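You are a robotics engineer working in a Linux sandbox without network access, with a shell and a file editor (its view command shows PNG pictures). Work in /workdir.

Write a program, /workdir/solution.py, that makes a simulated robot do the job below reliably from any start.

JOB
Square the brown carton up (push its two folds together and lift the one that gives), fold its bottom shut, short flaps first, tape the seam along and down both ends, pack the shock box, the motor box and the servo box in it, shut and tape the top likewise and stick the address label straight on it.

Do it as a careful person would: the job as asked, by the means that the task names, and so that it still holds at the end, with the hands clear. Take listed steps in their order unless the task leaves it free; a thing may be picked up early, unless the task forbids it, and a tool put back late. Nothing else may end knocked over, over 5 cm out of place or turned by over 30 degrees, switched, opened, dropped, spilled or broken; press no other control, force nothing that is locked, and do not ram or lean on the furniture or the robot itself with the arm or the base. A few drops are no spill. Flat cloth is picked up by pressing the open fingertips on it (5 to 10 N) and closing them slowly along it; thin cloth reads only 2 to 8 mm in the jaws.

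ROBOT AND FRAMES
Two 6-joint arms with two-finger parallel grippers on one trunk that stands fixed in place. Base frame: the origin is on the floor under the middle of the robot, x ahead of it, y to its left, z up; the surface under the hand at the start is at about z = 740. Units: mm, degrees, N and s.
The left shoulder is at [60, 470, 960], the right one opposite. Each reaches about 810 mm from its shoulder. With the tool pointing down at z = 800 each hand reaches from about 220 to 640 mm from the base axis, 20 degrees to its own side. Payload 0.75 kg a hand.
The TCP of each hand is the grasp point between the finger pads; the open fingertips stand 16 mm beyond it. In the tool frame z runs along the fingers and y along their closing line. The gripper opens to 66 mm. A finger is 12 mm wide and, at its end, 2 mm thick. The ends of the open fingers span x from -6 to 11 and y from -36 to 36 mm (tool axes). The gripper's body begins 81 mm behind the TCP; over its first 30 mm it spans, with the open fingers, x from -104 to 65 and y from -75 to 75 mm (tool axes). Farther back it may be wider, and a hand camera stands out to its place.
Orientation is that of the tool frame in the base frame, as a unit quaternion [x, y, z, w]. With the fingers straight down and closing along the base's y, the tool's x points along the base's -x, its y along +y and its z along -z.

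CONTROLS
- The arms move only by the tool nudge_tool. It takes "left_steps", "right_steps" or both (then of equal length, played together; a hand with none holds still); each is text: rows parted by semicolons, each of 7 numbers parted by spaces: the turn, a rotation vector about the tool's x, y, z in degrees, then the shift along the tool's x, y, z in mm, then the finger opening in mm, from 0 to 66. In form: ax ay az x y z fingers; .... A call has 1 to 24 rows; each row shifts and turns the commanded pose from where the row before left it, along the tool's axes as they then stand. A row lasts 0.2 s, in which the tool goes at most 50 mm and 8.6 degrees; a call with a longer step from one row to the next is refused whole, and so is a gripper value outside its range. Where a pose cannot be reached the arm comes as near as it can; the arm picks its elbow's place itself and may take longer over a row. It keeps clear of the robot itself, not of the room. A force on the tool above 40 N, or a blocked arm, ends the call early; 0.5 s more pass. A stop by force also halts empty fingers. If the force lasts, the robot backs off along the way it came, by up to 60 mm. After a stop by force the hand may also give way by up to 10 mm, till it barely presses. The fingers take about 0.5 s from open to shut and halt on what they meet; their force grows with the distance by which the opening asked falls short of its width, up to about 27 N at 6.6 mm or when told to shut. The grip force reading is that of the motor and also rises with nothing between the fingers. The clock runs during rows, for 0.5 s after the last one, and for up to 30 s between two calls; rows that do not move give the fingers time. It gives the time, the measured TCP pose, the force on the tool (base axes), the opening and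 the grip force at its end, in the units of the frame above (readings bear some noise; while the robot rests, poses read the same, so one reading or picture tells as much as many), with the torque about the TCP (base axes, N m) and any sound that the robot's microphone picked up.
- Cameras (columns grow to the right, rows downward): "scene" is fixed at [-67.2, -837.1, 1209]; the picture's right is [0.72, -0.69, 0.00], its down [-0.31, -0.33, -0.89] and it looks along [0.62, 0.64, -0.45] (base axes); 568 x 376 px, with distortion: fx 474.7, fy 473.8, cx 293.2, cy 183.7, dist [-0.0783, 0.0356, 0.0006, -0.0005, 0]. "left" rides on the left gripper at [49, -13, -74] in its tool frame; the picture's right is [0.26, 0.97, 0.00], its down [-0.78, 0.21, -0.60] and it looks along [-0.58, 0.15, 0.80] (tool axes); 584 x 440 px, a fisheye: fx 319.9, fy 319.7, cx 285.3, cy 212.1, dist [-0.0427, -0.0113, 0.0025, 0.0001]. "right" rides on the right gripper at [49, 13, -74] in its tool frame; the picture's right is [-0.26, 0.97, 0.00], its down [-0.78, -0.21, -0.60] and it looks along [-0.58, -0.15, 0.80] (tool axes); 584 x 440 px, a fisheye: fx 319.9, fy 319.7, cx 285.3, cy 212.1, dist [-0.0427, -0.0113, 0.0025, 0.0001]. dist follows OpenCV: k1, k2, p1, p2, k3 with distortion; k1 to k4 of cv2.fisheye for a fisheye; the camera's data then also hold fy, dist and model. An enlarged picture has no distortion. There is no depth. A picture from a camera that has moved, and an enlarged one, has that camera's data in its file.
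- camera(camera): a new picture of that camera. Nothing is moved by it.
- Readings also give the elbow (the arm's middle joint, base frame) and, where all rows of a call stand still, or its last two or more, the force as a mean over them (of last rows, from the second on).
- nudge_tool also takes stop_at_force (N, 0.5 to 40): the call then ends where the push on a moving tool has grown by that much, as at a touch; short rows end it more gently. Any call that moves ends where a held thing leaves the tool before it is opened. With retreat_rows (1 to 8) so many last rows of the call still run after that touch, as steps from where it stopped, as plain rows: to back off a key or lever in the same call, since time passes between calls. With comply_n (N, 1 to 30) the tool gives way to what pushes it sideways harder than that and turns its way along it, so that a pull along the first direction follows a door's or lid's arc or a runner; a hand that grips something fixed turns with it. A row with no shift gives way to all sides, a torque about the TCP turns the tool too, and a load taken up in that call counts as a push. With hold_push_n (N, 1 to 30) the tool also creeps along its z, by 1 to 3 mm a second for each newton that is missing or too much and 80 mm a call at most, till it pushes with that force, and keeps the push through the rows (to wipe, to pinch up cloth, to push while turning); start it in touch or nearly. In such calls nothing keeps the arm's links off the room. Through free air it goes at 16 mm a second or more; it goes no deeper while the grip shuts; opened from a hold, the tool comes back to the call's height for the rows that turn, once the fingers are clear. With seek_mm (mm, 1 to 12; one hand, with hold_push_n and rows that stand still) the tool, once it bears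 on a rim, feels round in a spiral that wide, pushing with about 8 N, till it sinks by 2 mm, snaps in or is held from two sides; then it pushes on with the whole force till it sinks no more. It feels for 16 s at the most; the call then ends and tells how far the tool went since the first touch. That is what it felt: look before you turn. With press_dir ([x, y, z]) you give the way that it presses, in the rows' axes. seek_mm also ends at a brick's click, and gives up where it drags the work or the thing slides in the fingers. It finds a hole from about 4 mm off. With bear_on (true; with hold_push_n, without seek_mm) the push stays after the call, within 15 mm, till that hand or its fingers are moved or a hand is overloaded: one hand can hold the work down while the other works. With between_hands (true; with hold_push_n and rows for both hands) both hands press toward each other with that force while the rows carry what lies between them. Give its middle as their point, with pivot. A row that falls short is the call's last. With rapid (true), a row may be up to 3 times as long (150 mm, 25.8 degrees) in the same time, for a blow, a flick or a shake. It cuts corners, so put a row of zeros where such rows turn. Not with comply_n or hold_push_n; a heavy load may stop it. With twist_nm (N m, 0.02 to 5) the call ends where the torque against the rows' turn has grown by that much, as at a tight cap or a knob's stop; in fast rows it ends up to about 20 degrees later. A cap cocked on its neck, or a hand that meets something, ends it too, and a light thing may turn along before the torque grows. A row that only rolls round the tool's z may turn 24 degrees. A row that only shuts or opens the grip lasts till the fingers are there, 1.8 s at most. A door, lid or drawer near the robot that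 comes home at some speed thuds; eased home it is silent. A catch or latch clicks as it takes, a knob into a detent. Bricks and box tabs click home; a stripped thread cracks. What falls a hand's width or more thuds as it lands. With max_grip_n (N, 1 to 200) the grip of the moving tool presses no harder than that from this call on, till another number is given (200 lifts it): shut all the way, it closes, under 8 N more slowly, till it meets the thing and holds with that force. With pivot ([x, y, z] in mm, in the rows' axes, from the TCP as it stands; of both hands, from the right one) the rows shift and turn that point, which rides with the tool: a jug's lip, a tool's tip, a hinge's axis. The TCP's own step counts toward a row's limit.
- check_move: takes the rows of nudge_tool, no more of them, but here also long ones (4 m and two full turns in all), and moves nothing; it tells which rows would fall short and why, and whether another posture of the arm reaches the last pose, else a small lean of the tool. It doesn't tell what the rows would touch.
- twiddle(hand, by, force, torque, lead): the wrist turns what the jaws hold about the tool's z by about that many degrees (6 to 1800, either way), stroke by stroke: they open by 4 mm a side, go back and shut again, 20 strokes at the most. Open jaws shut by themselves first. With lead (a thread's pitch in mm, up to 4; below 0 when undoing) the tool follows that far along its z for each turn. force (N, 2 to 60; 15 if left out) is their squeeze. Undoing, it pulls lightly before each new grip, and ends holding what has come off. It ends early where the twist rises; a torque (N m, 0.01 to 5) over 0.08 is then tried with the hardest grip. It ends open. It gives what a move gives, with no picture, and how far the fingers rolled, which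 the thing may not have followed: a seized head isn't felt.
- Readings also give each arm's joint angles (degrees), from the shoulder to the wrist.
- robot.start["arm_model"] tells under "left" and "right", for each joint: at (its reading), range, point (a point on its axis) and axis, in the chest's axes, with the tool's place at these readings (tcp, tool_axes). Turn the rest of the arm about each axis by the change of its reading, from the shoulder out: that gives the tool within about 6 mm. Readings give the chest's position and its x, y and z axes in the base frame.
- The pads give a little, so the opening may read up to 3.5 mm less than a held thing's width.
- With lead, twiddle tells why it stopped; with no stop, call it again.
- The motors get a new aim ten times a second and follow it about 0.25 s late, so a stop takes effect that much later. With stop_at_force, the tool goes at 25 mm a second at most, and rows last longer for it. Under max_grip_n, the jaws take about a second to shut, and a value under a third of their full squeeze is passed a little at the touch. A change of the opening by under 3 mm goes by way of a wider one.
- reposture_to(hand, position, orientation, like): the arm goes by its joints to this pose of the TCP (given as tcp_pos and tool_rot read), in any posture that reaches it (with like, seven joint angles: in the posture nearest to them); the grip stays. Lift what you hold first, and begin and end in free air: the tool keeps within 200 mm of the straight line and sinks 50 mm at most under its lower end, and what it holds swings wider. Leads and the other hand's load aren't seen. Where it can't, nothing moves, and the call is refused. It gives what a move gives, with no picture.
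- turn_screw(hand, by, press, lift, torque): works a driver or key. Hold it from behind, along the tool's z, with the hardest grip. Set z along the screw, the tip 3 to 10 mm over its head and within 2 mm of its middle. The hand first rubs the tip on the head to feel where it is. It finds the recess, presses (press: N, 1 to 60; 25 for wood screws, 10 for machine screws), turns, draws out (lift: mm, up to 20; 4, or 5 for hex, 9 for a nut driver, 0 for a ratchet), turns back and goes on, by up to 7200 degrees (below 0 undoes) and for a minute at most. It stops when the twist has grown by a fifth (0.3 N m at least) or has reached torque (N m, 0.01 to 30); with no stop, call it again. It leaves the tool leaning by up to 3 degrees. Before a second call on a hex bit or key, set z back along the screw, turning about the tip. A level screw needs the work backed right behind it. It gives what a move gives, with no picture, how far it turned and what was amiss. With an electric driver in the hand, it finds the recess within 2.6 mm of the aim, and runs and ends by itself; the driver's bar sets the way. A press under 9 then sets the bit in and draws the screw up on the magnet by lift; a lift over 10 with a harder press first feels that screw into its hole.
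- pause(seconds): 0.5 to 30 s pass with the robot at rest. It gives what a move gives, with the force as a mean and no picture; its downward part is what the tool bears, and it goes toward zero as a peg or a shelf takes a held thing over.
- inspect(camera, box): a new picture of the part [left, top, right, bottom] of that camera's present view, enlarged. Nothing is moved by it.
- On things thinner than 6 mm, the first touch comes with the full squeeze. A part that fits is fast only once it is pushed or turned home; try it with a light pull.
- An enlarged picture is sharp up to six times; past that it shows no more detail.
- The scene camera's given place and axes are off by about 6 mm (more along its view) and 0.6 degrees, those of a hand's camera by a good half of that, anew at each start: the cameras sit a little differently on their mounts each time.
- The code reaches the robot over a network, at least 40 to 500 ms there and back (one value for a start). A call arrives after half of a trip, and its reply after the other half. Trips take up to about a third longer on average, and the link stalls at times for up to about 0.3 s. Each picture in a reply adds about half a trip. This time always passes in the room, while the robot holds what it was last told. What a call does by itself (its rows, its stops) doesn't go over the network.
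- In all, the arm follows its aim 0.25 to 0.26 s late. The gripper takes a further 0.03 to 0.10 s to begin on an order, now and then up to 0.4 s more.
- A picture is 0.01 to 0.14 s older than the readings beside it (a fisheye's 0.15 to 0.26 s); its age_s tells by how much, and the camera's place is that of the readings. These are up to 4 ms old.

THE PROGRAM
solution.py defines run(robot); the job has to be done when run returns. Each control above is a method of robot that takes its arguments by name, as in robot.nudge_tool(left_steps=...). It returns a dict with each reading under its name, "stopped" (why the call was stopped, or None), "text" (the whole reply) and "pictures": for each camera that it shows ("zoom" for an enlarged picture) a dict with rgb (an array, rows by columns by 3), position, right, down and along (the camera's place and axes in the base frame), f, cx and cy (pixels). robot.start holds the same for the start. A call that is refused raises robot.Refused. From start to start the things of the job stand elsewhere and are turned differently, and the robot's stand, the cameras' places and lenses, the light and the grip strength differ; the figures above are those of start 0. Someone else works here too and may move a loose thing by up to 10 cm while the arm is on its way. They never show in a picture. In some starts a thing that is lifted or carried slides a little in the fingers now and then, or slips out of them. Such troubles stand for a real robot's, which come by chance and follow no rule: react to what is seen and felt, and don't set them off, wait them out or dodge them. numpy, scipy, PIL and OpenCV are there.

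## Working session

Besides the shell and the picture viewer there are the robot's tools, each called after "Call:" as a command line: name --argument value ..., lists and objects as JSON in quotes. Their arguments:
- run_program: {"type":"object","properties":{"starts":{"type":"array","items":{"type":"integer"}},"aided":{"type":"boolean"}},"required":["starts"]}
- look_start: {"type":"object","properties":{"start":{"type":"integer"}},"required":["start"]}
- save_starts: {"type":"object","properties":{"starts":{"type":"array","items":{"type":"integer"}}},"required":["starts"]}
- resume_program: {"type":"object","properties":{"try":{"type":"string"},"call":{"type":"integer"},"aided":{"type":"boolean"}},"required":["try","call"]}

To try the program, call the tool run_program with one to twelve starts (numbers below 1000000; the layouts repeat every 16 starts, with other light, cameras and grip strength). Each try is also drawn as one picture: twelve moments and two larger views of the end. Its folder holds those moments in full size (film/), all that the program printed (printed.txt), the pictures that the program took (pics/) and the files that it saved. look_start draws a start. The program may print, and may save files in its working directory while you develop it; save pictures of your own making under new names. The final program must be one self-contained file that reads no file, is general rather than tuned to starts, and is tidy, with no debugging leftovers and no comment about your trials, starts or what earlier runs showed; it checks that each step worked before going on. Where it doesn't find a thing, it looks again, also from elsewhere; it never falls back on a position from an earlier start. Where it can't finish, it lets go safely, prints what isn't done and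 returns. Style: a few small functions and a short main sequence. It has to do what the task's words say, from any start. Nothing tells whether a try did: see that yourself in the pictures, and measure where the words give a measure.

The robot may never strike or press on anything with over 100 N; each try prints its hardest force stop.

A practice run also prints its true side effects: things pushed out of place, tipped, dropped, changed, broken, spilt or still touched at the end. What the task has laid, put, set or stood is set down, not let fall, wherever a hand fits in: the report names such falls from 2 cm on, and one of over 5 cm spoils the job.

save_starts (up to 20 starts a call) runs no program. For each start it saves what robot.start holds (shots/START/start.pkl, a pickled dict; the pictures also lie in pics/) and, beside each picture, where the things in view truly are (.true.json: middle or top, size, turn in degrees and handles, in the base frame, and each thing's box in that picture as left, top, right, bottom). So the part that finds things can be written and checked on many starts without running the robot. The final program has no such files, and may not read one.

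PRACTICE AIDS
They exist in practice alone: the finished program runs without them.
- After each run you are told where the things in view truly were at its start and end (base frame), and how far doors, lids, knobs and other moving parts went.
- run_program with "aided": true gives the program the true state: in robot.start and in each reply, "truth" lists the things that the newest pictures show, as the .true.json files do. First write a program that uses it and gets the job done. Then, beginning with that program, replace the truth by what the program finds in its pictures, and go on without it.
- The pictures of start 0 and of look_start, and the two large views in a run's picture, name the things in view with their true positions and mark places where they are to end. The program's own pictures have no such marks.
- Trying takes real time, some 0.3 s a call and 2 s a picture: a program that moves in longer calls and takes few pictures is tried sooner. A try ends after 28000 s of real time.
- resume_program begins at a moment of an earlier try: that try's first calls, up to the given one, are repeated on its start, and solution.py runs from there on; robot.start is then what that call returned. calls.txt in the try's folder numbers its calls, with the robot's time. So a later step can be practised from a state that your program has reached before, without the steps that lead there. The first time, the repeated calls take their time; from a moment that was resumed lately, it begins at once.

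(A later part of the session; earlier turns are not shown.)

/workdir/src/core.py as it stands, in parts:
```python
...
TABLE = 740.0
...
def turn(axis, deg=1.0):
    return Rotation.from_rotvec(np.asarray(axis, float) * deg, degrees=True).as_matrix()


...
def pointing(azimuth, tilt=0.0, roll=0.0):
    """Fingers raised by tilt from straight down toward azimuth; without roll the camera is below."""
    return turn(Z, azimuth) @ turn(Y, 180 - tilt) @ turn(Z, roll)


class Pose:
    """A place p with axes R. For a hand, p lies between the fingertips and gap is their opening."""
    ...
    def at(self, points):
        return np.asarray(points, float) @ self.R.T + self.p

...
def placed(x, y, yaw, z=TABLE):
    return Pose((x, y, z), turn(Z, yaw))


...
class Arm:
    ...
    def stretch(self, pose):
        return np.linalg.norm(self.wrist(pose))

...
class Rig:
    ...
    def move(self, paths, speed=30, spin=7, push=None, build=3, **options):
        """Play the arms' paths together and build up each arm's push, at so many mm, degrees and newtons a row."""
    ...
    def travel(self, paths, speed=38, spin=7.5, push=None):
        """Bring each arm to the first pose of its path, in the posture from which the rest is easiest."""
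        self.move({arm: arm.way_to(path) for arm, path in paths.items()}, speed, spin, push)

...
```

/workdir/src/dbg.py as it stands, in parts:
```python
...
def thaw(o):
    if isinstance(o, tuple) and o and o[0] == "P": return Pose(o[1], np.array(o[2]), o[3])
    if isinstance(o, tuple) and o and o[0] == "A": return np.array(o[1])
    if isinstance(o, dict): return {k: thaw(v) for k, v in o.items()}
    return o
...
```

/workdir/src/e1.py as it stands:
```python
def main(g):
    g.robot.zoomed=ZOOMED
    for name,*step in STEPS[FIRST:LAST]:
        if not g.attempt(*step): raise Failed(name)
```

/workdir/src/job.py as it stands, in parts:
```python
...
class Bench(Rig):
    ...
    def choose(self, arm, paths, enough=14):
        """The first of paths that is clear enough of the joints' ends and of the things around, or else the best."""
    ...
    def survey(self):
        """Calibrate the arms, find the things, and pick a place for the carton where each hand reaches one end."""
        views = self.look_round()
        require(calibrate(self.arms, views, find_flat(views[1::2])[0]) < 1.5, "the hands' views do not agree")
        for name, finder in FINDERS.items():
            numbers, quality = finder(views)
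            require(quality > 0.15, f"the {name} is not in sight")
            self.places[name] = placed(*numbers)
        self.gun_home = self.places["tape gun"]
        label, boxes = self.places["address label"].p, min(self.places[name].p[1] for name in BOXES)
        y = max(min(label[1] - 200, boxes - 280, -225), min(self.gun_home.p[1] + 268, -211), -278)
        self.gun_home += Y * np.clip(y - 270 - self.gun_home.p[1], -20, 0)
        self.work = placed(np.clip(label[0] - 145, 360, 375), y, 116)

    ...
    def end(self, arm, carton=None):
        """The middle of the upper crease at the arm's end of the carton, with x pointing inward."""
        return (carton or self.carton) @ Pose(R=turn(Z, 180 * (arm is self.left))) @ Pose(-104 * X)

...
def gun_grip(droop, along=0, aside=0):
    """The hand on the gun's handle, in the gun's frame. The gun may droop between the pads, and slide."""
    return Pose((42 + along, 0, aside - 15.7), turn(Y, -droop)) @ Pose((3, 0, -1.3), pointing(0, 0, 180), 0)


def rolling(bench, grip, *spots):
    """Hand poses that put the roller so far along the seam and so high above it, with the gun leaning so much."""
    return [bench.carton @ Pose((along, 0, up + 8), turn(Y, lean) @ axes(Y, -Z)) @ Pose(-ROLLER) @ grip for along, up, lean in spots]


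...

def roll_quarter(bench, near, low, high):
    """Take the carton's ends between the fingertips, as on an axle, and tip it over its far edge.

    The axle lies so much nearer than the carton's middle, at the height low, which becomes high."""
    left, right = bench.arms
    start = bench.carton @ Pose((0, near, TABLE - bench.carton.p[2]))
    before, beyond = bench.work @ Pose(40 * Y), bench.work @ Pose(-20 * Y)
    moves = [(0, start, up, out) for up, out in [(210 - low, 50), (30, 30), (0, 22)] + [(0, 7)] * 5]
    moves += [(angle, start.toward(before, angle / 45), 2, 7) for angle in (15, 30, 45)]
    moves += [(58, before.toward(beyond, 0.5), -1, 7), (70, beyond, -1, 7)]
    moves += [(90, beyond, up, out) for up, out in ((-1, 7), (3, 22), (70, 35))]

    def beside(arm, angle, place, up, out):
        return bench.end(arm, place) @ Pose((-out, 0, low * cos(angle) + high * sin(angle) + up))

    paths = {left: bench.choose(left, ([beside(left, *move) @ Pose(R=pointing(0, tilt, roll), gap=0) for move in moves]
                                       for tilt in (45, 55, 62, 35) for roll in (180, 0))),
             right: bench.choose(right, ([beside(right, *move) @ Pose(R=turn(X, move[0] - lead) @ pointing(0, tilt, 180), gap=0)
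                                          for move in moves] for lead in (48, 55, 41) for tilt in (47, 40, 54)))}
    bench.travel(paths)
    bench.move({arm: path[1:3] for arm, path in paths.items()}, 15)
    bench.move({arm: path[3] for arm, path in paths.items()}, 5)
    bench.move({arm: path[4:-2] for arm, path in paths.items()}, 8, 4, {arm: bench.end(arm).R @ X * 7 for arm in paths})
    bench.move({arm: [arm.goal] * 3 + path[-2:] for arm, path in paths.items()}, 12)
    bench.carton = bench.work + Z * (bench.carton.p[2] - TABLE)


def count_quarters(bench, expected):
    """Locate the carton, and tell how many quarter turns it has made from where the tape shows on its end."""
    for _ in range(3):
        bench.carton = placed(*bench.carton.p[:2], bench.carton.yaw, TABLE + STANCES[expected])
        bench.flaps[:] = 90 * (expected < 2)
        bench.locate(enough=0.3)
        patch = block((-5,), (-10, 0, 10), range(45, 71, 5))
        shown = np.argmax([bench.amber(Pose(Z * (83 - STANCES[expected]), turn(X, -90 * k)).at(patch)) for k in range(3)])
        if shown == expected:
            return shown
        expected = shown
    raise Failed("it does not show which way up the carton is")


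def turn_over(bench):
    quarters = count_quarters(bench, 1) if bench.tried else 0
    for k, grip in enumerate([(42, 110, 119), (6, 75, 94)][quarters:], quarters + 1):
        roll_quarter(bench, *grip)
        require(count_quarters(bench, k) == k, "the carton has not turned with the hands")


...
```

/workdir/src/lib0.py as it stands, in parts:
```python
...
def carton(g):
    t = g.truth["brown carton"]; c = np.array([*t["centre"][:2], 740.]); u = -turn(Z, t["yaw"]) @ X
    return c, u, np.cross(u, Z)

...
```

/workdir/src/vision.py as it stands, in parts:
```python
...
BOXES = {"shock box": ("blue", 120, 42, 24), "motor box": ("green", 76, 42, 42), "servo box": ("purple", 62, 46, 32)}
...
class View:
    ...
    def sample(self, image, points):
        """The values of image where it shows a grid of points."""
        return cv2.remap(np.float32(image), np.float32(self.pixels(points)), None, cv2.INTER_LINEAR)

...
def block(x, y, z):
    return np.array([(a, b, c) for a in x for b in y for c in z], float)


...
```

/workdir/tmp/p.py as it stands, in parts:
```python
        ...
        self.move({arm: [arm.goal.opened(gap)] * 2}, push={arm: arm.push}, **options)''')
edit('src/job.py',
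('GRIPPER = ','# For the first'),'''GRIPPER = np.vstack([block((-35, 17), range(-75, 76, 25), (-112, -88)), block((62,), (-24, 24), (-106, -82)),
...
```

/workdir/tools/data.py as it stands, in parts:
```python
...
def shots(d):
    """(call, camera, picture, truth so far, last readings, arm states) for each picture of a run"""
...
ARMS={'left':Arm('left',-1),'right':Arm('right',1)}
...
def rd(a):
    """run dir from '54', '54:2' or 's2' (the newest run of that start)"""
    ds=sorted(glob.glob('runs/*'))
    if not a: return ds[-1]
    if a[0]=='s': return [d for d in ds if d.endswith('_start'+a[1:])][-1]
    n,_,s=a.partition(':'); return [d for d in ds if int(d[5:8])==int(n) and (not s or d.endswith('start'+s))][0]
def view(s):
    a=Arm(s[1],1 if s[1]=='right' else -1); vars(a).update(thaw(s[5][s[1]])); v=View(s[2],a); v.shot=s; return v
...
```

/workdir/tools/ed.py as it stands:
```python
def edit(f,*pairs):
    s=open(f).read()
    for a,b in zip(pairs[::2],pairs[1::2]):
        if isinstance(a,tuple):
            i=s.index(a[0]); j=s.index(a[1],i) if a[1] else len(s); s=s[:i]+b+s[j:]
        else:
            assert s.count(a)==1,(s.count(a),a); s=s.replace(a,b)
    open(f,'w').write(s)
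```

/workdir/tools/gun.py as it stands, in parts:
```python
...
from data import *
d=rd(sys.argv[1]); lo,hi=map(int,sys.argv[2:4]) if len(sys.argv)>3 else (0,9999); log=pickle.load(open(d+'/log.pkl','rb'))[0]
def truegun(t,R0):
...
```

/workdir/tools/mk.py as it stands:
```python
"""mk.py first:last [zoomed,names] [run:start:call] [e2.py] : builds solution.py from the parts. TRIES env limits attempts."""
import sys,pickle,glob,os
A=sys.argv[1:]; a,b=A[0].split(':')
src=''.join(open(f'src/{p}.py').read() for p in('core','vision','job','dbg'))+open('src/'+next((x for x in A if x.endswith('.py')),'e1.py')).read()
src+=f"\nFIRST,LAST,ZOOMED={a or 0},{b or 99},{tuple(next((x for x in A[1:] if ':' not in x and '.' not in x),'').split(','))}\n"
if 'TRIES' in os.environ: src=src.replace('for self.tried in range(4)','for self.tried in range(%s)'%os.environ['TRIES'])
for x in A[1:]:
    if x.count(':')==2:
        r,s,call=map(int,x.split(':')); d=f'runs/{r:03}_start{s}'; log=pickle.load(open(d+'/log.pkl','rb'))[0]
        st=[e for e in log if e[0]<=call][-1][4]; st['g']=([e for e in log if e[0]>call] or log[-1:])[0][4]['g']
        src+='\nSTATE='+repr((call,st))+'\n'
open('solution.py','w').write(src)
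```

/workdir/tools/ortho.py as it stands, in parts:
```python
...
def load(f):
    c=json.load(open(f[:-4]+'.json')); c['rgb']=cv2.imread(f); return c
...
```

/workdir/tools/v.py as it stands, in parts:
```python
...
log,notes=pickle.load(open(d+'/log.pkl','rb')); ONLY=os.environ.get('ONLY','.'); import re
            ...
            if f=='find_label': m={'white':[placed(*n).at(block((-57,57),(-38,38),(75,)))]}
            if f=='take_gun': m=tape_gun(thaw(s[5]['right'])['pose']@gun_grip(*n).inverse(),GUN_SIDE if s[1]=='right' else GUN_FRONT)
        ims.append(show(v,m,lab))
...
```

```bash
cd /workdir && python3 - <<'E'
import sys; sys.path.insert(0,'tools')
from ed import edit
edit('src/job.py',
('def roll_quarter','def count_quarters'),'''def roll_quarter(bench, near, low, high):
    """Lift the carton between the fingertips, as on an axle, so that its weight swings it round by a quarter turn.

    The axle lies so much nearer than the carton's middle, at the height low before the turn and high after it."""
    start, top = bench.carton @ Pose((0, near, TABLE - bench.carton.p[2])), np.hypot(low, high) + 14
    spots = [(start, out, z) for out, z in [(50, 210), (30, low + 30), (22, low)] + [(7, low)] * 5]
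    spots += [(bench.work, out, z) for out, z in [(7, top)] * 6 + [(7, high), (22, high + 3), (35, high + 70)]]
    holds = (47, 0), (58, 180), (38, 0), (52, 180), (58, 0), (65, 180)    # tilts and rolls at which the pads touch
    paths = {arm: bench.choose(arm, ([bench.end(arm, place) @ Pose((-out, 0, z), turn(X, lean) @ pointing(0, *hold), 0) for place, out, z in spots]
                                     for lean in (0, 20, -20, 40, -40) for hold in holds), 10) for arm in bench.arms}
    bench.travel(paths)
    bench.move({arm: path[1:3] for arm, path in paths.items()}, 15)
    bench.move({arm: path[3] for arm, path in paths.items()}, 5)
    bench.move({arm: path[4:-2] for arm, path in paths.items()}, 5, push={arm: bench.end(arm).R @ X * 8 for arm in paths})
    bench.move({arm: [arm.goal] * 3 + path[-2:] for arm, path in paths.items()}, 12)
    bench.carton = bench.work + Z * (bench.carton.p[2] - TABLE)


''','(6, 75, 94)]','(3, 77, 91)]')
E
python3 tools/mk.py 0:9 && GAM=50 ONLY='quart|spread|inside' python3 tools/dry.py | cut -c1-260; TRIES=1 python3 tools/mk.py 6: roll_quarter,spread_far_flap,pack,stick_label,press,fold_short_flaps,hold_long_flaps_shut,roll 61:9:172
```

```text
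0:W-267,604s,233  1:W-225,610s,234  2:W-225,606s,233  3:W-278,616s,235  4:W-225,608s,233  5:W-262,615s,235  6:W-211,611s,233  7:W-230,612s,234  8:W-225,608s,234  9:W-211,609s,233  10:W-225,607s,234  11:W-270,615s,235  12:W-261,605s,233  13:W-253,616s,235  14:W
```

Call:
resume_program --try "061_start9" --call 172 --aided true

```text
start 9: the program ran to its end; ended at 1243 s after 364 calls; force stops 0; side effects: none; picture: runs/064_start9/film.png
truly, at the start (base frame, mm): brown carton middle [398.0, -119.0, 742.0], turned -89.0 degrees; shock box middle [346.0, 209.0, 758.0], turned 100.0 degrees; brown carton inside top [353.0, -120.0, 818.0], turned -89.0 degrees; motor box middle [415.0, 282.0, 767.0], turned 100.0 degrees; servo box middle [435.0, 168.0, 762.0], turned 100.0 degrees; address label middle [581.0, 99.0, 815.0], turned -93.0 degrees; brown carton left bottom flap middle [312.0, -91.0, 748.0], turned to 0.0 degrees (shut 90.0, open 0.0); brown carton front bottom flap middle [309.0, -121.0, 742.0], turned to 0.0 degrees (shut 90.0, open 0.0); brown carton left wall middle [397.0, -89.0, 748.0], turned to 2.0 degrees (shut 90.0, open 0.0); spares board middle [386.0, 226.0, 743.0], turned 100.0 degrees; brown carton back bottom flap middle [312.0, -271.0, 751.0], turned to 0.0 degrees (shut 90.0, open 0.0); brown carton back wall middle [401.0, -269.0, 751.0], turned to 178.0 degrees (shut 90.0, open 0.0); brown carton left top flap middle [482.0, -88.0, 748.0], turned to 0.0 degrees (shut 90.0, open 0.0); brown carton front top flap middle [486.0, -118.0, 742.0], turned to 0.0 degrees (shut 90.0, open 0.0); brown carton back top flap middle [490.0, -267.0, 751.0], turned to 0.0 degrees (shut 90.0, open 0.0); label feeder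 middle [607.0, 98.0, 777.0], turned -93.0 degrees
truly, at the end (base frame, mm): brown carton middle [439.0, -178.0, 792.0], turned -65.0 degrees; address label middle [382.0, -201.0, 847.0], turned -156.0 degrees; brown carton right top flap middle [399.0, -276.0, 838.0], turned to 91.7 degrees (shut 90.0, open 0.0); brown carton left top flap middle [343.0, -151.0, 839.0], turned to 90.0 degrees (shut 90.0, open 0.0); red tape gun middle [447.0, -457.0, 769.0], turned 5.0 degrees; brown carton right wall middle [417.0, -310.0, 792.0], turned to 87.5 degrees (shut 90.0, open 0.0); brown carton left wall middle [326.0, -117.0, 792.0], turned to 87.5 degrees (shut 90.0, open 0.0); brown carton front top flap middle [405.0, -194.0, 843.0], turned to 90.3 degrees (shut 90.0, open 0.0); brown carton back top flap middle [338.0, -233.0, 843.0], turned to 89.8 degrees (shut 90.0, open 0.0); brown carton back wall middle [303.0, -249.0, 792.0], turned to 92.5 degrees (shut 90.0, open 0.0); spares board middle [386.0, 226.0, 743.0], turned 100.0 degrees; label feeder middle [607.0, 98.0, 777.0], turned -93.0 degrees
truly, parts that move: brown carton left bottom flap turns from 90 (shut) to 0 (open) degrees: 0 at the start, 0 to 95.1 on the way, 89.7 at the end; brown carton front bottom flap turns from 90 (shut) to 0 (open) degrees: 0 at the start, 0 to 90.3 on the way, 90 at the end; brown carton left wall turns from 90 (shut) to 0 (open) degrees: 2 at the start, 2 to 87.5 on the way, 87.5 at the end; brown carton back bottom flap turns from 90 (shut) to 0 (open) degrees: 0 at the start, 0 to 90.4 on the way, 90 at the end; brown carton back wall turns from 90 (shut) to 0 (open) degrees: 178 at the start, 92.5 to 178 on the way, 92.5 at the end; brown carton left top flap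 turns from 90 (shut) to 0 (open) degrees: 0 at the start, -73.9 to 141.3 on the way, 90 at the end; brown carton front top flap turns from 90 (shut) to 0 (open) degrees: 0 at the start, -111.7 to 90.3 on the way, 90.3 at the end; brown carton back top flap turns from 90 (shut) to 0 (open) degrees: 0 at the start, -21.9 to 90.4 on the way, 89.8 at the end
```

```bash
cd /workdir && python3 tools/v.py 64:9 t | uniq -w 8 | cut -c1-170;  ONLY='label|press' python3 tools/v.py 64:9 mz 172 999 5
```

```text
runs/064_start9 
191 fit locate:683 count_quarte:1080 [ 356.1 -223.5 115.3 -1.6 90. 90. 90. 90. ] q0.65 true [ 428. -184.] 115 @182
208 fit locate:683 count_quarte:1080 [ 378. -214.4 114.2 -2.8 0.7 -0.7 -0.4 -0.6] q0.84 true [ 377. -210.] 114 @208
218 fit locate:683 spread_short:921 [ 376.2 -211.3 113.6 -2.5 -44.8 -0.9 -46.2 -0.6] q0.85 true [ 375. -206.] 113 @218
241 fit locate:683 spread_far_f:941 [ 372.3 -212.5 117.9 -2. -44.3 -12.6 -45.4 -64.5] q0.83 true [ 369. -209.] 118 @241
246 fit find_box:560 find:664 [352.5 206. -80.3] q0.86
258 fit locate:683 pack:1153 [ 372.1 -213.2 118.1 -1.7 -44.3 -11.3 -45.5 -65.1] q0.85 true [ 369. -209.] 118 @258
264 fit find_box:560 find:664 [332.8 54.2 -90.3] q0.90
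283 fit find_box:560 find:664 [421.4 278.7 -79.1] q0.57
286 fit find_box:560 find:664 [418.8 279.2 -77.4] q0.47
289 fit find_box:560 find:664 [421.5 278. -80. ] q0.87
301 fit locate:683 pack:1153 [ 373.9 -216.6 117.5 -1.9 -39.1 -11. -45.3 -64.9] q0.81 true [ 371. -212.] 117 @301
307 fit find_box:560 find:664 [331.8 52.2 -89.3] q0.63
326 fit find_box:560 find:664 [441.8 163.6 -80.3] q0.89
338 fit locate:683 pack:1153 [ 374.7 -216.1 117.7 -1.9 -39.1 -11.3 -45.5 -64.7] q0.82 true [ 372. -212.] 117 @338
344 fit find_box:560 find:664 [331.3 54.8 -89. ] q0.85
364 fit locate:683 fold_short_f:828 [ 375.4 -217.5 117.6 -1.9 -26.7 -11.2 -45.4 -64.6] q0.79 true [ 373. -213.] 117 @364
390 fit locate:683 fold_short_f:859 [ 374.9 -218.1 117.8 -2.2 90. -11.2 90. -64.6] q0.77 true [ 372. -213.] 118 @385
401 fit locate:683 hold_long_fl:893 [ 376.4 -214.4 104.7 -2.5 90. 41. 90. -64.9] q0.72 true [ 372. -213.] 118 @385
409 fit locate:683 hold_long_fl:895 [ 369.6 -212.8 114.8 -2.2 90. 42.2 90. 68.5] q0.78 true [ 372. -213.] 118 @385
421 fit locate:683 hold_long_fl:904 [ 369.9 -213. 115.5 -3. 90. 90. 90. 90. ] q0.89 true [ 372. -213.] 118 @385
424 fit find_gun:547 find:664 [ 361.1 -483.4 5.1] q0.91
435 fit take_gun:981 tape_seam:1036 [55.5 4.3 3.2] q0.47
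438 fit take_gun:981 tape_seam:1036 [53.6 10.3 2.9] q0.56
443 x roll:994 run_tape:1000 heard: rip, snap, rip
445 x roll:994 run_tape:1000 heard: rip
447 x roll:994 run_tape:1003 heard: rip
451 x roll:994 run_tape:1005 heard: rip
453 x roll:994 run_tape:1007 heard: rip, rip, rip
457 x roll:994 run_tape:1013 heard: rip, rip, rip
459 x roll:994 run_tape:1013 heard: rip
465 x roll:994 run_tape:1016 heard: rip, rip, snap, rip
467 x roll:994 run_tape:1017 heard: snap
487 fit locate:683 check_tape:1050 [ 369.8 -214.1 115.6 -3.7 90. 90. 90. 90. ] q0.81 true [ 372. -213.] 118 @385
492 fit find_label:553 find:664 [584.1 95.1 -3.7] q0.86
535 fit locate:683 stick_label:1198 [ 371.3 -215.1 115.2 -4. 90. 91.5 90. 90. ] q0.79 true [ 372. -213.] 118 @385
488 1152s travel:291 park:697 R[ 340 -500 1020] e[1.7 2.5 1. ] a0 g65.7 f[ 4 -1 2]
489 1158s travel:291 find:662 L[ 455 126 1021] e[-1.7 1.6 -1.4] a1 g65.4 f[-6 4 -3]
490 1159s travel:291 find:662 L[ 468 151 1018] e[-1.8 1. -1.1] a0 g65.4 f[-6 5 -3]
493 1166s travel:291 stick_label:1186 L[484 102 915] e[-1. 0.9 -0.4] a0 g39.5 f[1 0 2]
494 1168s stick_label:1187 L[499 101 815] e[-0.4 1.4 -0.6] a1 g39.5 f[-3 2 3]
496 1174s stick_label:1188 L[549 97 929] e[ 0.7 2.5 -1.3] a1 g0.2 f[ 3 -4 -4]
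498 1176s stick_label:1188 L[549 97 965] e[ 0.1 3.5 -4.8] a1 g0.2 f[ 1 -1 -4]
500 1182s travel:291 stick_label:1189 L[524 18 968] e[-1.1 1.6 -2.4] a0 g0.2 f[-4 3 2]
501 1187s travel:291 stick_label:1189 L[468 -77 968] e[-1.2 2.4 -2.7] a0 g0.2 f[-3 3 2]
502 1193s travel:291 stick_label:1189 L[ 396 -156 968] e[-0.3 1.3 -3.8] a1 g0.2 f[-3 6 2]
503 1195s travel:291 stick_label:1189 L[ 372 -178 968] e[-1.5 1.2 -3.3] a1 g0.2 f[-2 6 2]
504 1200s stick_label:1190 L[ 364 -161 853] e[-1.6 -1.7 3.7] a1 g0.3 f[-4 6 6]
506 1205s travel:291 stick_label:1191 R[ 423 -284 918] e[ 0.5 2.2 -0.3] a0 g29.8 f[-5 -1 0]
507 1207s press:1183 R[ 404 -243 863] e[3.3 0.5 1.6] a1 g29.8 f[0 0 3]
509 1209s press:1184 R[ 404 -243 848] e[3.2 0.1 2.8] a1 g28.5 f[-2 -3 13]
511 1211s press:1183 R[ 389 -212 863] e[ 1.8 2.5 -0. ] a1 g30.1 f[ 6 2 -2]
513 1213s press:1184 R[ 389 -212 848] e[2. 2.5 4. ] a1 g28.7 f[-1 -3 13]
515 1214s stick_label:1193 L[ 364 -161 853] e[-0.9 -1.5 0.6] a1 g8.4 f[-2 3 2]
517 1217s stick_label:1194 L[ 347 -125 856] e[-0.8 -0.5 -5. ] a1 g8.3 f[ 4 -7 -4]
519 1219s stick_label:1195 L[321 -71 936] e[ 1.2 0.4 -4. ] a1 g8.4 f[ 4 -5 -4]
521 1221s press:1183 R[ 376 -185 863] e[ 2. 1.5 -0.3] a0 g29.7 f[ 6 2 -1]
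523 1223s press:1184 R[ 376 -185 848] e[1.9 1.5 4. ] a1 g29.1 f[-2 -3 13]
525 1225s press:1183 R[ 364 -159 863] e[1.8 0.2 0.5] a0 g29.6 f[-1 -2 -1]
527 1226s press:1184 R[ 364 -159 848] e[2.8 0.9 3.6] a1 g29.1 f[-2 -4 14]
529 1230s stick_label:1197 R[ 402 -239 968] e[ 0.8 -1.2 -1.1] a0 g30.0 f[ 2 2 -3]
531 1236s travel:291 locate:680 L[ 359 13 1064] e[-1.2 0.6 -3.3] a0 g65.6 f[ 4 -5 -2] R[ 432 -323 1014] e[ 2.1 0.2 -1. ] a0 g65.7 f[-5 0 -1]
532 1240s travel:291 locate:680 L[ 359 13 1064] e[-1.5 1.1 -3.2] a0 g65.6 f[ 3 -3 -1] R[ 442 -430 1064] e[ 1.5 1.2 -0.8] a0 g65.7 f[-6 2 -1]
16 pictures
```

View /workdir/tmp/m.jpg

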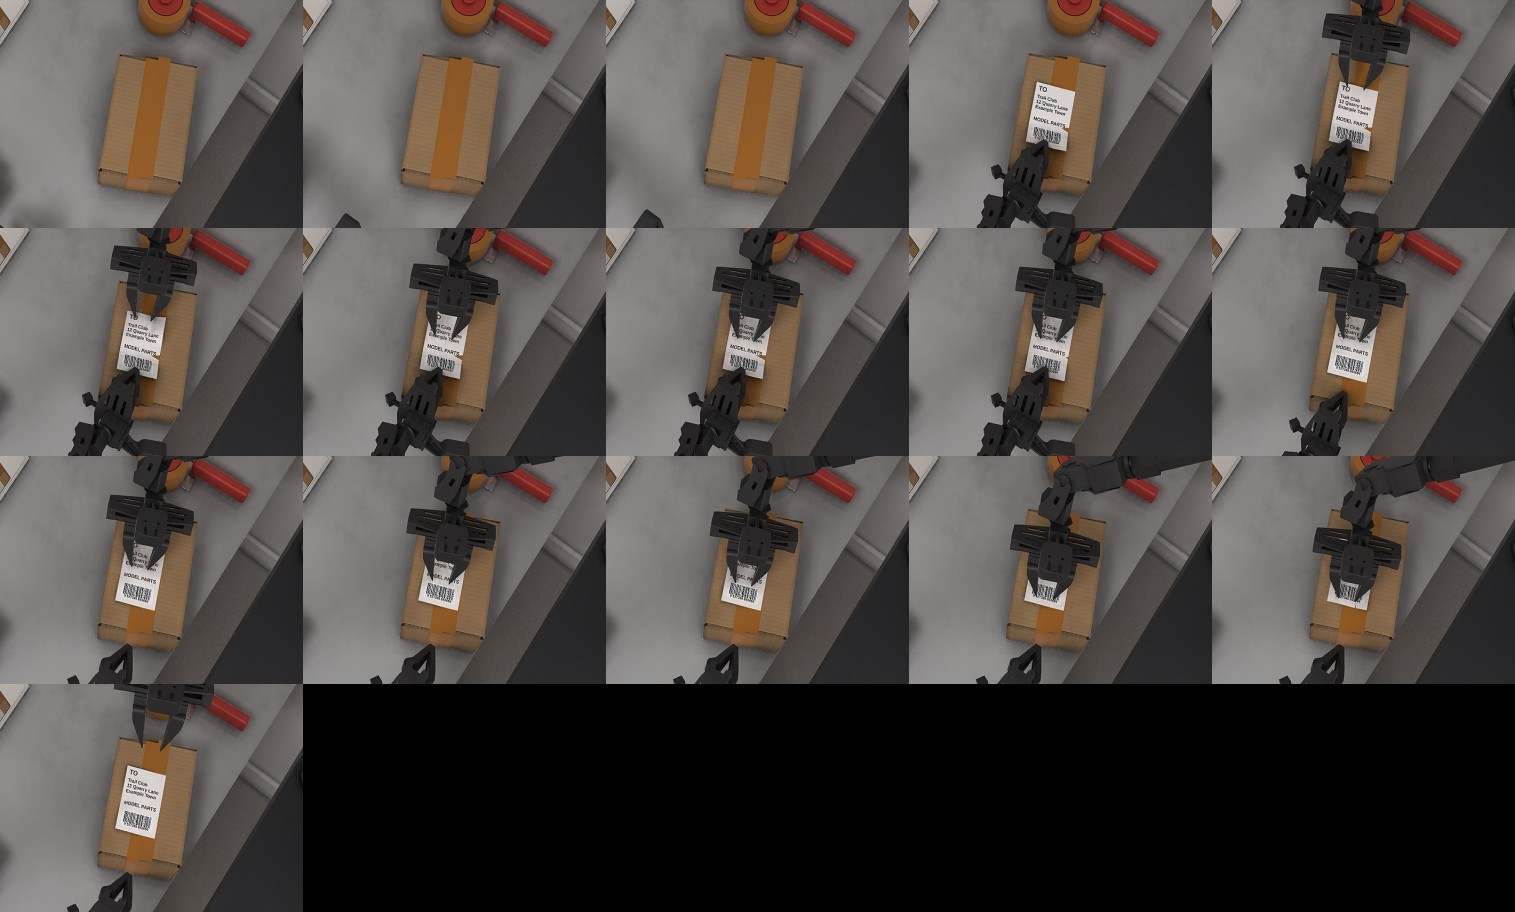

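View /workdir/runs/064_start9/film.png

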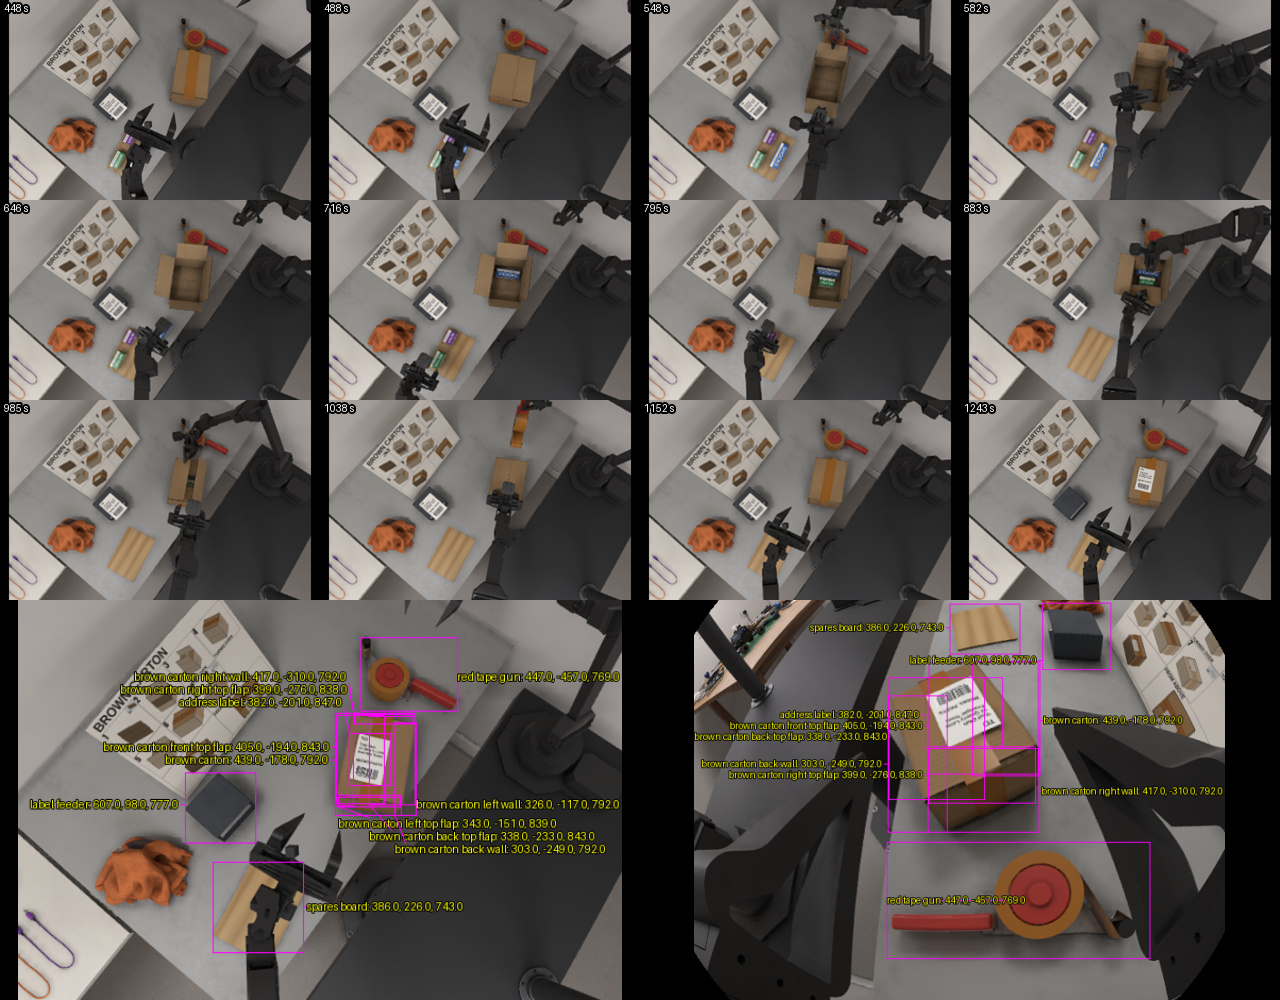

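```bash
cd /workdir && cat > tools/tp.py <<'E'
"""tp.py run:start ... : rectified top and end walls at each tape check and at the end"""
import sys; sys.path.insert(0,'tools')
from data import *
rows=[]
for r in sys.argv[1:]:
    d=rd(r); notes=pickle.load(open(d+'/log.pkl','rb'))[1]; S=shots(d); ims=[]
    for c,n in {x[0]:x[3][0] for x in notes if x[1]=='fit' and 'check_tape' in ''.join(x[2])}.items():
        for s in S:
            if s[0] in(c-1,c) and s[1] in('left','right'):
                v=view(s); C=placed(*n[:3],thaw(s[5]['g'])['carton'].p[2]); E=C@Pose(R=turn(Z,180*(s[1]=='left')))@Pose(-104*X)
                g=np.stack(np.meshgrid([-5],np.arange(90,-90,-1.),np.arange(6,-94,-1.),indexing='ij'),-1)[0].transpose(1,0,2)
                t=np.stack(np.meshgrid(np.arange(215,-5,-2.),np.arange(90,-90,-1.),[6],indexing='ij'),-1)[:,:,0]
                im=np.ascontiguousarray(np.uint8(np.clip(v.sample(v.rgb,E.at(np.vstack([t,g])))[...,::-1]*1.3,0,255)))
                for k in range(0,100,20): cv2.line(im,(0,110+k),(8,110+k),(0,255,255))
                cv2.putText(im,f'{r} {c} {s[1][0]}',(2,12),0,.45,(0,255,255)); ims.append(im)
    rows+=ims
rows+=[rows[0]*0]*(-len(rows)%8 if len(rows)>8 else 0)
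im=np.vstack([np.hstack(rows[i:i+8]) for i in range(0,len(rows),8)])
cv2.imwrite('tmp/t.jpg',cv2.resize(im,None,fx=1+(len(rows)<5),fy=1+(len(rows)<5)))
E
python3 tools/tp.py 64:9; ONLY='run_tape' python3 tools/v.py 64:9 mz 438 470 5; python3 tools/gun.py 64:9 2>&1 | tail -20
```

```text
439 1041s roll:994 run_tape:997 R[ 472 -400 1065] e[ 1. 2.9 -2.1] a1 g21.6 f[ 7 0 -2]
441 1044s roll:994 run_tape:999 R[ 461 -377 966] e[ 1. 1. -1.9] a1 g21.6 f[ 7 -1 -5]
443 1050s roll:994 run_tape:1000 R[ 459 -373 996] e[-6.7 12.1 -3.9] a2 g23.3 f[ 6 -5 -10]
445 1052s roll:994 run_tape:1000 R[ 459 -373 1022] e[-6.3 12.3 -3.8] a2 g23.3 f[ 4 -4 -9]
447 1056s roll:994 run_tape:1003 R[ 459 -373 1047] e[-5.9 15.2 -2.5] a4 g21.6 f[ 2 1 -8]
449 1058s roll:994 run_tape:1004 R[ 454 -362 1042] e[-0.8 2.7 0.9] a1 g21.6 f[ 2 1 -2]
451 1063s roll:994 run_tape:1005 R[ 448 -351 1023] e[-0.6 0.9 -0.3] a1 g21.6 f[ 6 -1 3]
453 1066s roll:994 run_tape:1007 R[ 413 -278 1024] e[-0.5 0.6 -0.5] a1 g21.6 f[6 0 2]
455 1070s run_tape:1010 L[ 422 -116 872] e[ 0.7 3.2 -3.3] a0 g65.3 f[-4 6 2]
456 1071s run_tape:1011 L[ 422 -116 850] e[-1.8 4. -2. ] a3 g65.4 f[ 2 -1 18]
457 1077s roll:994 run_tape:1013 R[ 353 -152 1035] e[0.3 4.8 8.7] a2 g21.6 f[-1 -4 8]
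459 1082s roll:994 run_tape:1013 R[ 292 -24 1009] e[-5.7 4.3 -4.8] a2 g22.9 f[-1 -8 -2]
461 1086s roll:994 run_tape:1014 R[ 276 9 1003] e[ 0.6 0.1 -5. ] a1 g21.8 f[ -1 -10 -5]
463 1088s roll:994 run_tape:1015 R[270 23 983] e[ 0.9 -0.1 -0.8] a1 g21.8 f[ -1 -11 -5]
465 1094s roll:994 run_tape:1016 R[276 10 940] e[ 5.3 -6.2 2.4] a2 g23.4 f[-3 7 0]
467 1096s roll:994 run_tape:1017 R[287 -13 957] e[ 3.6 -4.8 -3.3] a3 g23.7 f[-2 15 -6]
469 1099s roll:994 run_tape:1018 R[297 -34 996] e[ 1.7 0.7 -4.6] a1 g23.4 f[ 1 10 -4]
15 pictures
435 want [-220  -15  231] roller [-155  -44   61] lean -10 steer -8 camber -13 hand y -4 | droop 55 twist 0 roll -3 tip [53  1 -9] push [0. 4.] g21.6 
438 want [-219  -11  227] roller [-152   12   54] lean -10 steer -3 camber 2 hand y 0 | droop 54 twist 0 roll -1 tip [ 53   1 -10] push [0. 4.] g21.6 
440 want [-150    0   45] roller [-141    3   43] lean -11 steer -4 camber 0 hand y 0 | droop 55 twist 2 roll -1 tip [39  6 -7] push [0. 4.] g21.6 
442 want [-124    0  -54] roller [-119    3  -56] lean -11 steer -3 camber 0 hand y -2 | droop 54 twist -0 roll 0 tip [-48   7 -10] push [0. 4.] g21.6 
444 want [-120    0  -24] roller [-120   13  -36] lean -5 steer 1 camber 1 hand y -3 | droop 52 twist -5 roll 4 tip [ 78  21 -12] push [8. 5.] g21.6 rip, snap, rip
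446 want [-120    0    2] roller [-117   13   -9] lean -6 steer 2 camber 1 hand y -1 | droop 53 twist -6 roll 3 tip [ 78   4 -10] push [8. 5.] g23.3 rip
448 want [-120    0   27] roller [-91   7  24] lean -13 steer -2 camber 1 hand y -2 | droop 54 twist 1 roll 0 tip [75 10 -9] push [4. 5.] g23.3 rip
450 want [-96   0  27] roller [-86   6  25] lean -15 steer -1 camber 0 hand y -3 | droop 54 twist 1 roll 2 tip [ 49   0 -11] push [0. 4.] g21.6 
452 want [-78   0  10] roller [-68   5   8] lean -18 steer -2 camber 0 hand y -2 | droop 54 twist 3 roll 1 tip [ 27   5 -10] push [ 0.5 -2. ] g21.6 rip
454 want [ 0  0 10] roller [12  0  9] lean -17 steer -4 camber 1 hand y -2 | droop 53 twist 1 roll -1 tip [ 27  79 -12] push [ 1. -2.] g21.6 rip, rip, rip
458 want [57  0  4] roller [70 -3  8] lean 10 steer -2 camber 0 hand y -6 | droop 54 twist -26 roll 1 tip [ 97 140  -8] push [ 2. -2.] g21.6 rip, rip, rip
460 want [100   0  10] roller [99  1  8] lean 48 steer -4 camber -1 hand y -14 | droop 53 twist -38 roll -1 tip [134 128 -21] push [ 2. -2.] g21.6 rip
462 want [129   0  10] roller [131  -1  -1] lean 47 steer -3 camber 0 hand y -15 | droop 53 twist -4 roll -1 tip [70 29 -9] push [0. 1.] g22.9 
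464 want [132   0   0] roller [133  -3  -7] lean 52 steer -3 camber 0 hand y -20 | droop 54 twist -5 roll -0 tip [ 54  25 -11] push [0. 4.] g21.8 
466 want [118   0 -43] roller [123   0 -58] lean 48 steer -5 camber 0 hand y -21 | droop 52 twist 5 roll -2 tip [ 8 19 -9] push [-8.  4.] g21.8 rip, rip, snap, rip
468 want [118   0 -45] roller [126   1 -62] lean 38 steer -4 camber 1 hand y -21 | droop 53 twist 16 roll -0 tip [ 45 -22 -12] push [-6.  4.] g23.4 snap
470 want [150   0 -30] roller [173  -6 -45] lean 18 steer -3 camber 0 hand y -19 | droop 54 twist 28 roll -1 tip [ 79 -24 -11] push [0. 4.] g23.7 
472 want [-147    0   76] roller [-136    6   71] lean -10 steer -3 camber 0 hand y -19 | droop 54 twist 35 roll -1 tip [ 224 -371   -9] push [0. 4.] g23.4 
474 want [-180    0   80] roller [-170    9   76] lean -12 steer -2 camber 0 hand y -1 | droop 53 twist 4 roll 1 tip [ 59 -36 -11] push [0. 4.] g21.6 
```

View /workdir/tmp/t.jpg

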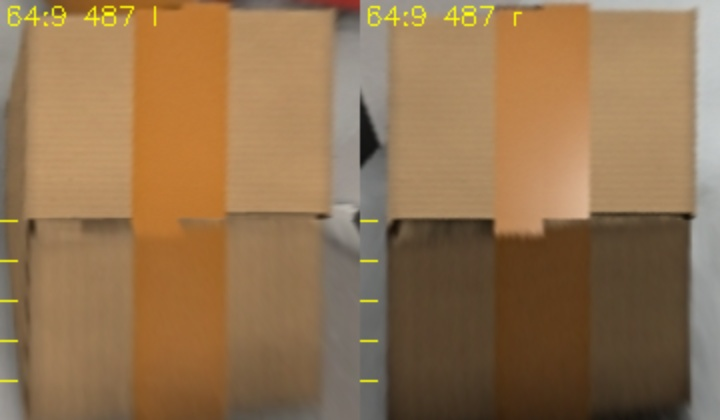

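View /workdir/tmp/m.jpg

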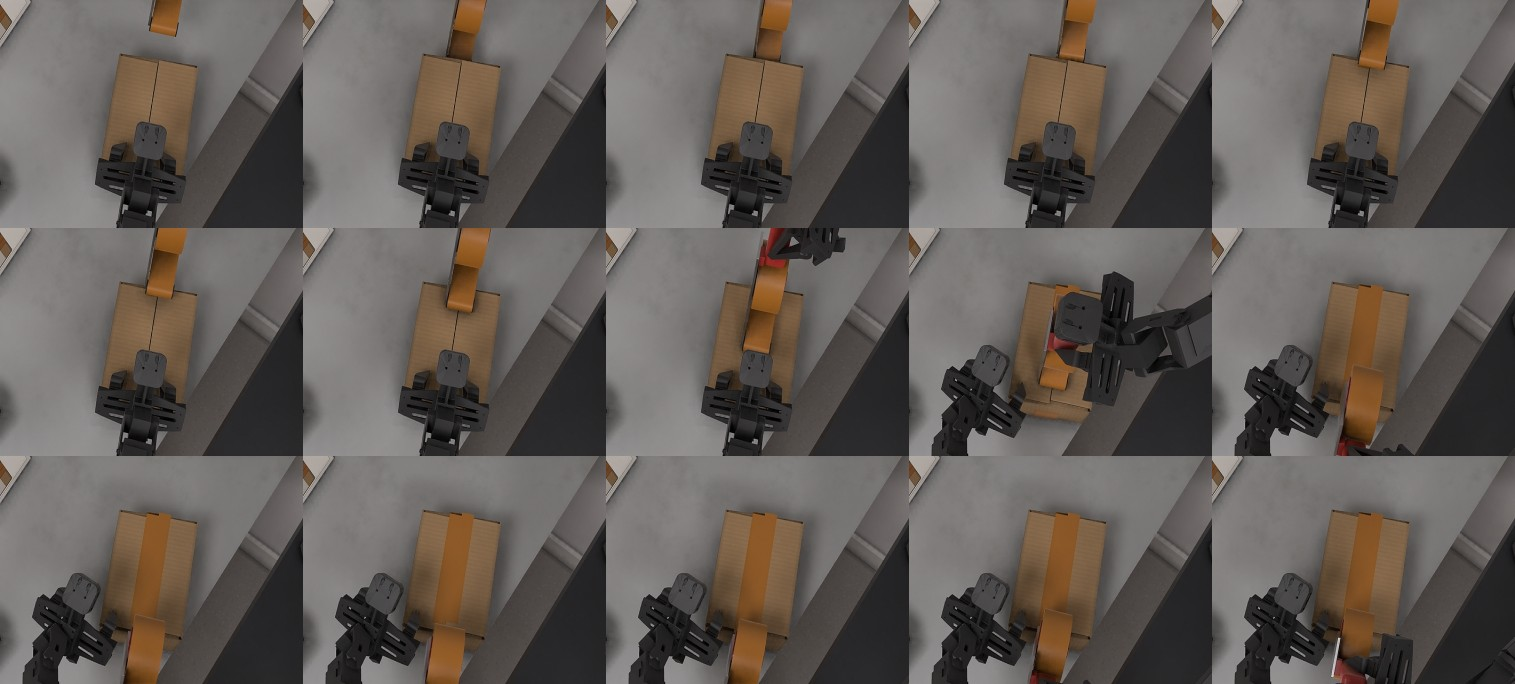

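```bash
cd /workdir && cat > tools/snd.py <<'E'
import sys,pickle,glob,re
for d in sorted(glob.glob('runs/*')):
    if int(d[5:8])<int(sys.argv[1]): continue
    try: log,notes=pickle.load(open(d+'/log.pkl','rb'))
    except Exception: continue
    s='';last=None
    for e in log:
        if e[1]!='nudge_tool': continue
        h=''.join(x.partition('heard:')[2] for x in e[3]['extra']).replace('rip','r').replace('snap','S').replace(', ','').strip()
        if e[5][0].startswith('roll:'): s+=('' if e[5][1]==last else '|')+h; last=e[5][1]
        elif h: s+=f' [{e[0]} {e[5][0]} {h}] '
        elif 'put_gun' in e[5][0] and last: s+='   '; last=None
    if s: print(d[5:],s)
E
python3 tools/snd.py 52
```

```text
056_start2 |||r||r|rrr|rrr||||S||   
056_start6 |||rr||r|rrr|rrr|r|Sr|||S|   
057_start0 |||
057_start2 |||
057_start6 |||
058_start0 ||||rrr|||S|||||||Traceback (most recent call last):
  File "/workdir/tools/snd.py", line 10, in <module>
    if e[5][0].startswith('roll:'): s+=('' if e[5][1]==last else '|')+h; last=e[5][1]
       ~~~~^^^
IndexError: list index out of range
```

```bash
cd /workdir && python3 tools/snd.py 60; for s in 0 3 9 15; do echo $s; python3 tools/gun.py 61:$s | cut -c1-95,135-190 | sed -n '4,19p'; done 2>&1 | head -70
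```

```text
060_start0 |||rr|||rr|rr|rrrr|||rr|S||   
060_start15 |||r|||rr||S|||
060_start9 |||
061_start0 |||rr|||rrr|rr|rrrr|||rrr|S||   
061_start15 |||rrr|||rr|rrr|rrrrr|||r|S||   
061_start3 |||rrr|||rrr|rr|rrrr|||rrr|S||   
061_start9 |||rr|||rr|rr|rrrr|||r|S||   
064_start9 |||rSrr|r||r|rrr|rrrr|||rrSr|S||   
0
3
9
15
```

```bash
cd /workdir && python3 - <<'E'
import sys; sys.path.insert(0,'tools')
from data import *
class B: pass
b=B(); R=ARMS['right']
for H in (171,101):
  for x,y,yaw in ((375,-211,116),(360,-211,116),(345,-215,116),(375,-225,116),(360,-225,116),(345,-225,116),(360,-225,122),(360,-250,116)):
    b.carton=placed(x,y,yaw,740+H)
    print(H,x,y,yaw,[[int(max(R.stretch(p) for p in rolling(b,gun_grip(d,10,2),(134,10,l),(122,-43,l)))) for l in (53,57,61,65)] for d in (48,55)])
for r in ('61:0','61:3','61:9','61:15','64:9'):
    print(r,[n[3][0] for n in pickle.load(open(rd(r)+'/log.pkl','rb'))[1] if 'take_gun' in n[2][0]])
E
```

```text
171 375 -211 116 [[586, 593, 600, 605], [610, 617, 623, 629]]
171 360 -211 116 [[586, 593, 599, 605], [609, 616, 623, 629]]
171 345 -215 116 [[582, 589, 596, 602], [605, 612, 619, 625]]
171 375 -225 116 [[573, 580, 586, 592], [597, 603, 610, 615]]
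171 360 -225 116 [[572, 579, 586, 592], [596, 603, 609, 615]]
171 345 -225 116 [[572, 579, 586, 592], [595, 602, 609, 615]]
171 360 -225 122 [[543, 549, 555, 560], [567, 573, 579, 584]]
171 360 -250 116 [[549, 556, 562, 568], [572, 579, 585, 591]]
101 375 -211 116 [[566, 575, 584, 593], [589, 599, 608, 616]]
101 360 -211 116 [[565, 575, 584, 593], [588, 598, 607, 616]]
101 345 -215 116 [[561, 571, 580, 589], [584, 594, 603, 612]]
101 375 -225 116 [[552, 562, 571, 579], [576, 585, 594, 602]]
101 360 -225 116 [[552, 561, 570, 579], [575, 584, 593, 602]]
101 345 -225 116 [[552, 561, 571, 579], [574, 584, 593, 602]]
101 360 -225 122 [[521, 530, 539, 547], [545, 554, 562, 570]]
101 360 -250 116 [[528, 537, 546, 554], [551, 560, 569, 577]]
61:0 [array([52.3,  4.8, -2.4]), array([50.3, 11.1,  0.6])]
61:3 [array([51. ,  7.9, -3.7]), array([49.7, 13.1, -2.6])]
61:9 [array([52.7,  6.6, -1.9]), array([50.8, 12.4, -2.1])]
61:15 [array([49.8,  0.4, -1.3]), array([50.2,  8.1, -3.7])]
64:9 [array([55.5,  4.3,  3.2]), array([53.6, 10.3,  2.9])]
```

```bash
cd /workdir && python3 tools/mk.py : && GAM=53 python3 tools/dry.py 1 2 4 6 7 8 9 10 | cut -c1-200 | grep -v "^pack:"; sed -i 's/360, 375), y, 116)/360, 375), y, 116 + max(y + 250, 0) \/ 8)/' src/job.py; echo; python3 tools/mk.py : && GAM=53 python3 tools/dry.py 1 2 4 6 7 8 9 10 | cut -c1-200 | grep -v "^pack:"
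```

```text
1:W-225,1182s,458  2:W-225,1193s,467  4:W-225,1201s,468  6:W-211,1200s,466  7:W-230,1185s,465  8:W-225,1195s,468  9:W-211,1202s,466  10:W-225,1198s,469  
roll:994 run_tape:1015 tape_seam:1037 911 | R/STRETCH=6:606 9:606;
roll:994 run_tape:1016 tape_seam:1037 911 | R/STRETCH=6:606 9:606;
bend_long_f:881 hold_long_f:891 841 | R/rail/gun=9:0;
hold_long_f:891 841 | R/rail/gun=9:0;
bend_long_flap:876 hold_long_flaps_shut:894 0 | R/merit=9:3;
bend_long_f:881 hold_long_f:894 841 | R/rail/gun=9:1;
hold_long_f:901 841 | R/rail/gun=9:2;
travel:291 stick_label:1189 841 | L/JUMP=[51 31 83 77 1 30]@9;

1:W-225,1186s,459  2:W-225,1199s,468  4:W-225,1207s,470  6:W-211,1200s,466  7:W-230,1204s,469  8:W-225,1202s,469  9:W-211,1203s,467  10:W-225,1204s,470  
bend_long_f:881 hold_long_f:891 841 | R/rail/gun=9:0;
hold_long_f:891 841 | R/rail/gun=9:0;
bend_long_flap:876 hold_long_flaps_shut:894 0 | R/merit=9:3;
bend_long_f:878 hold_long_f:894 841 | R/wrist/leaflet=9:5;
bend_long_f:881 hold_long_f:894 841 | R/rail/gun=9:5;
hold_long_f:901 841 | R/rail/gun=9:5;
```

```bash
cd /workdir && python3 - <<'E'
import sys; sys.path.insert(0,'tools')
from ed import edit
edit('tools/v.py',"            if f=='take_gun'","""            if f=='find_box':
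                nm=min(BOXES.keys()&g['places'].keys(),key=lambda k:np.linalg.norm(g['places'][k].p[:2]-n[:2])); c_,a_,b_,h_=BOXES[nm]; m={c_:[placed(*n).at(block((1-a_/2,a_/2-1),(1-b_/2,b_/2-1),(4,h_+2)))]}
            if f=='take_gun'""")
E
ONLY='find:|shows_in' python3 tools/v.py 64:9 c 240 365 4
```

```text
11 pictures
```

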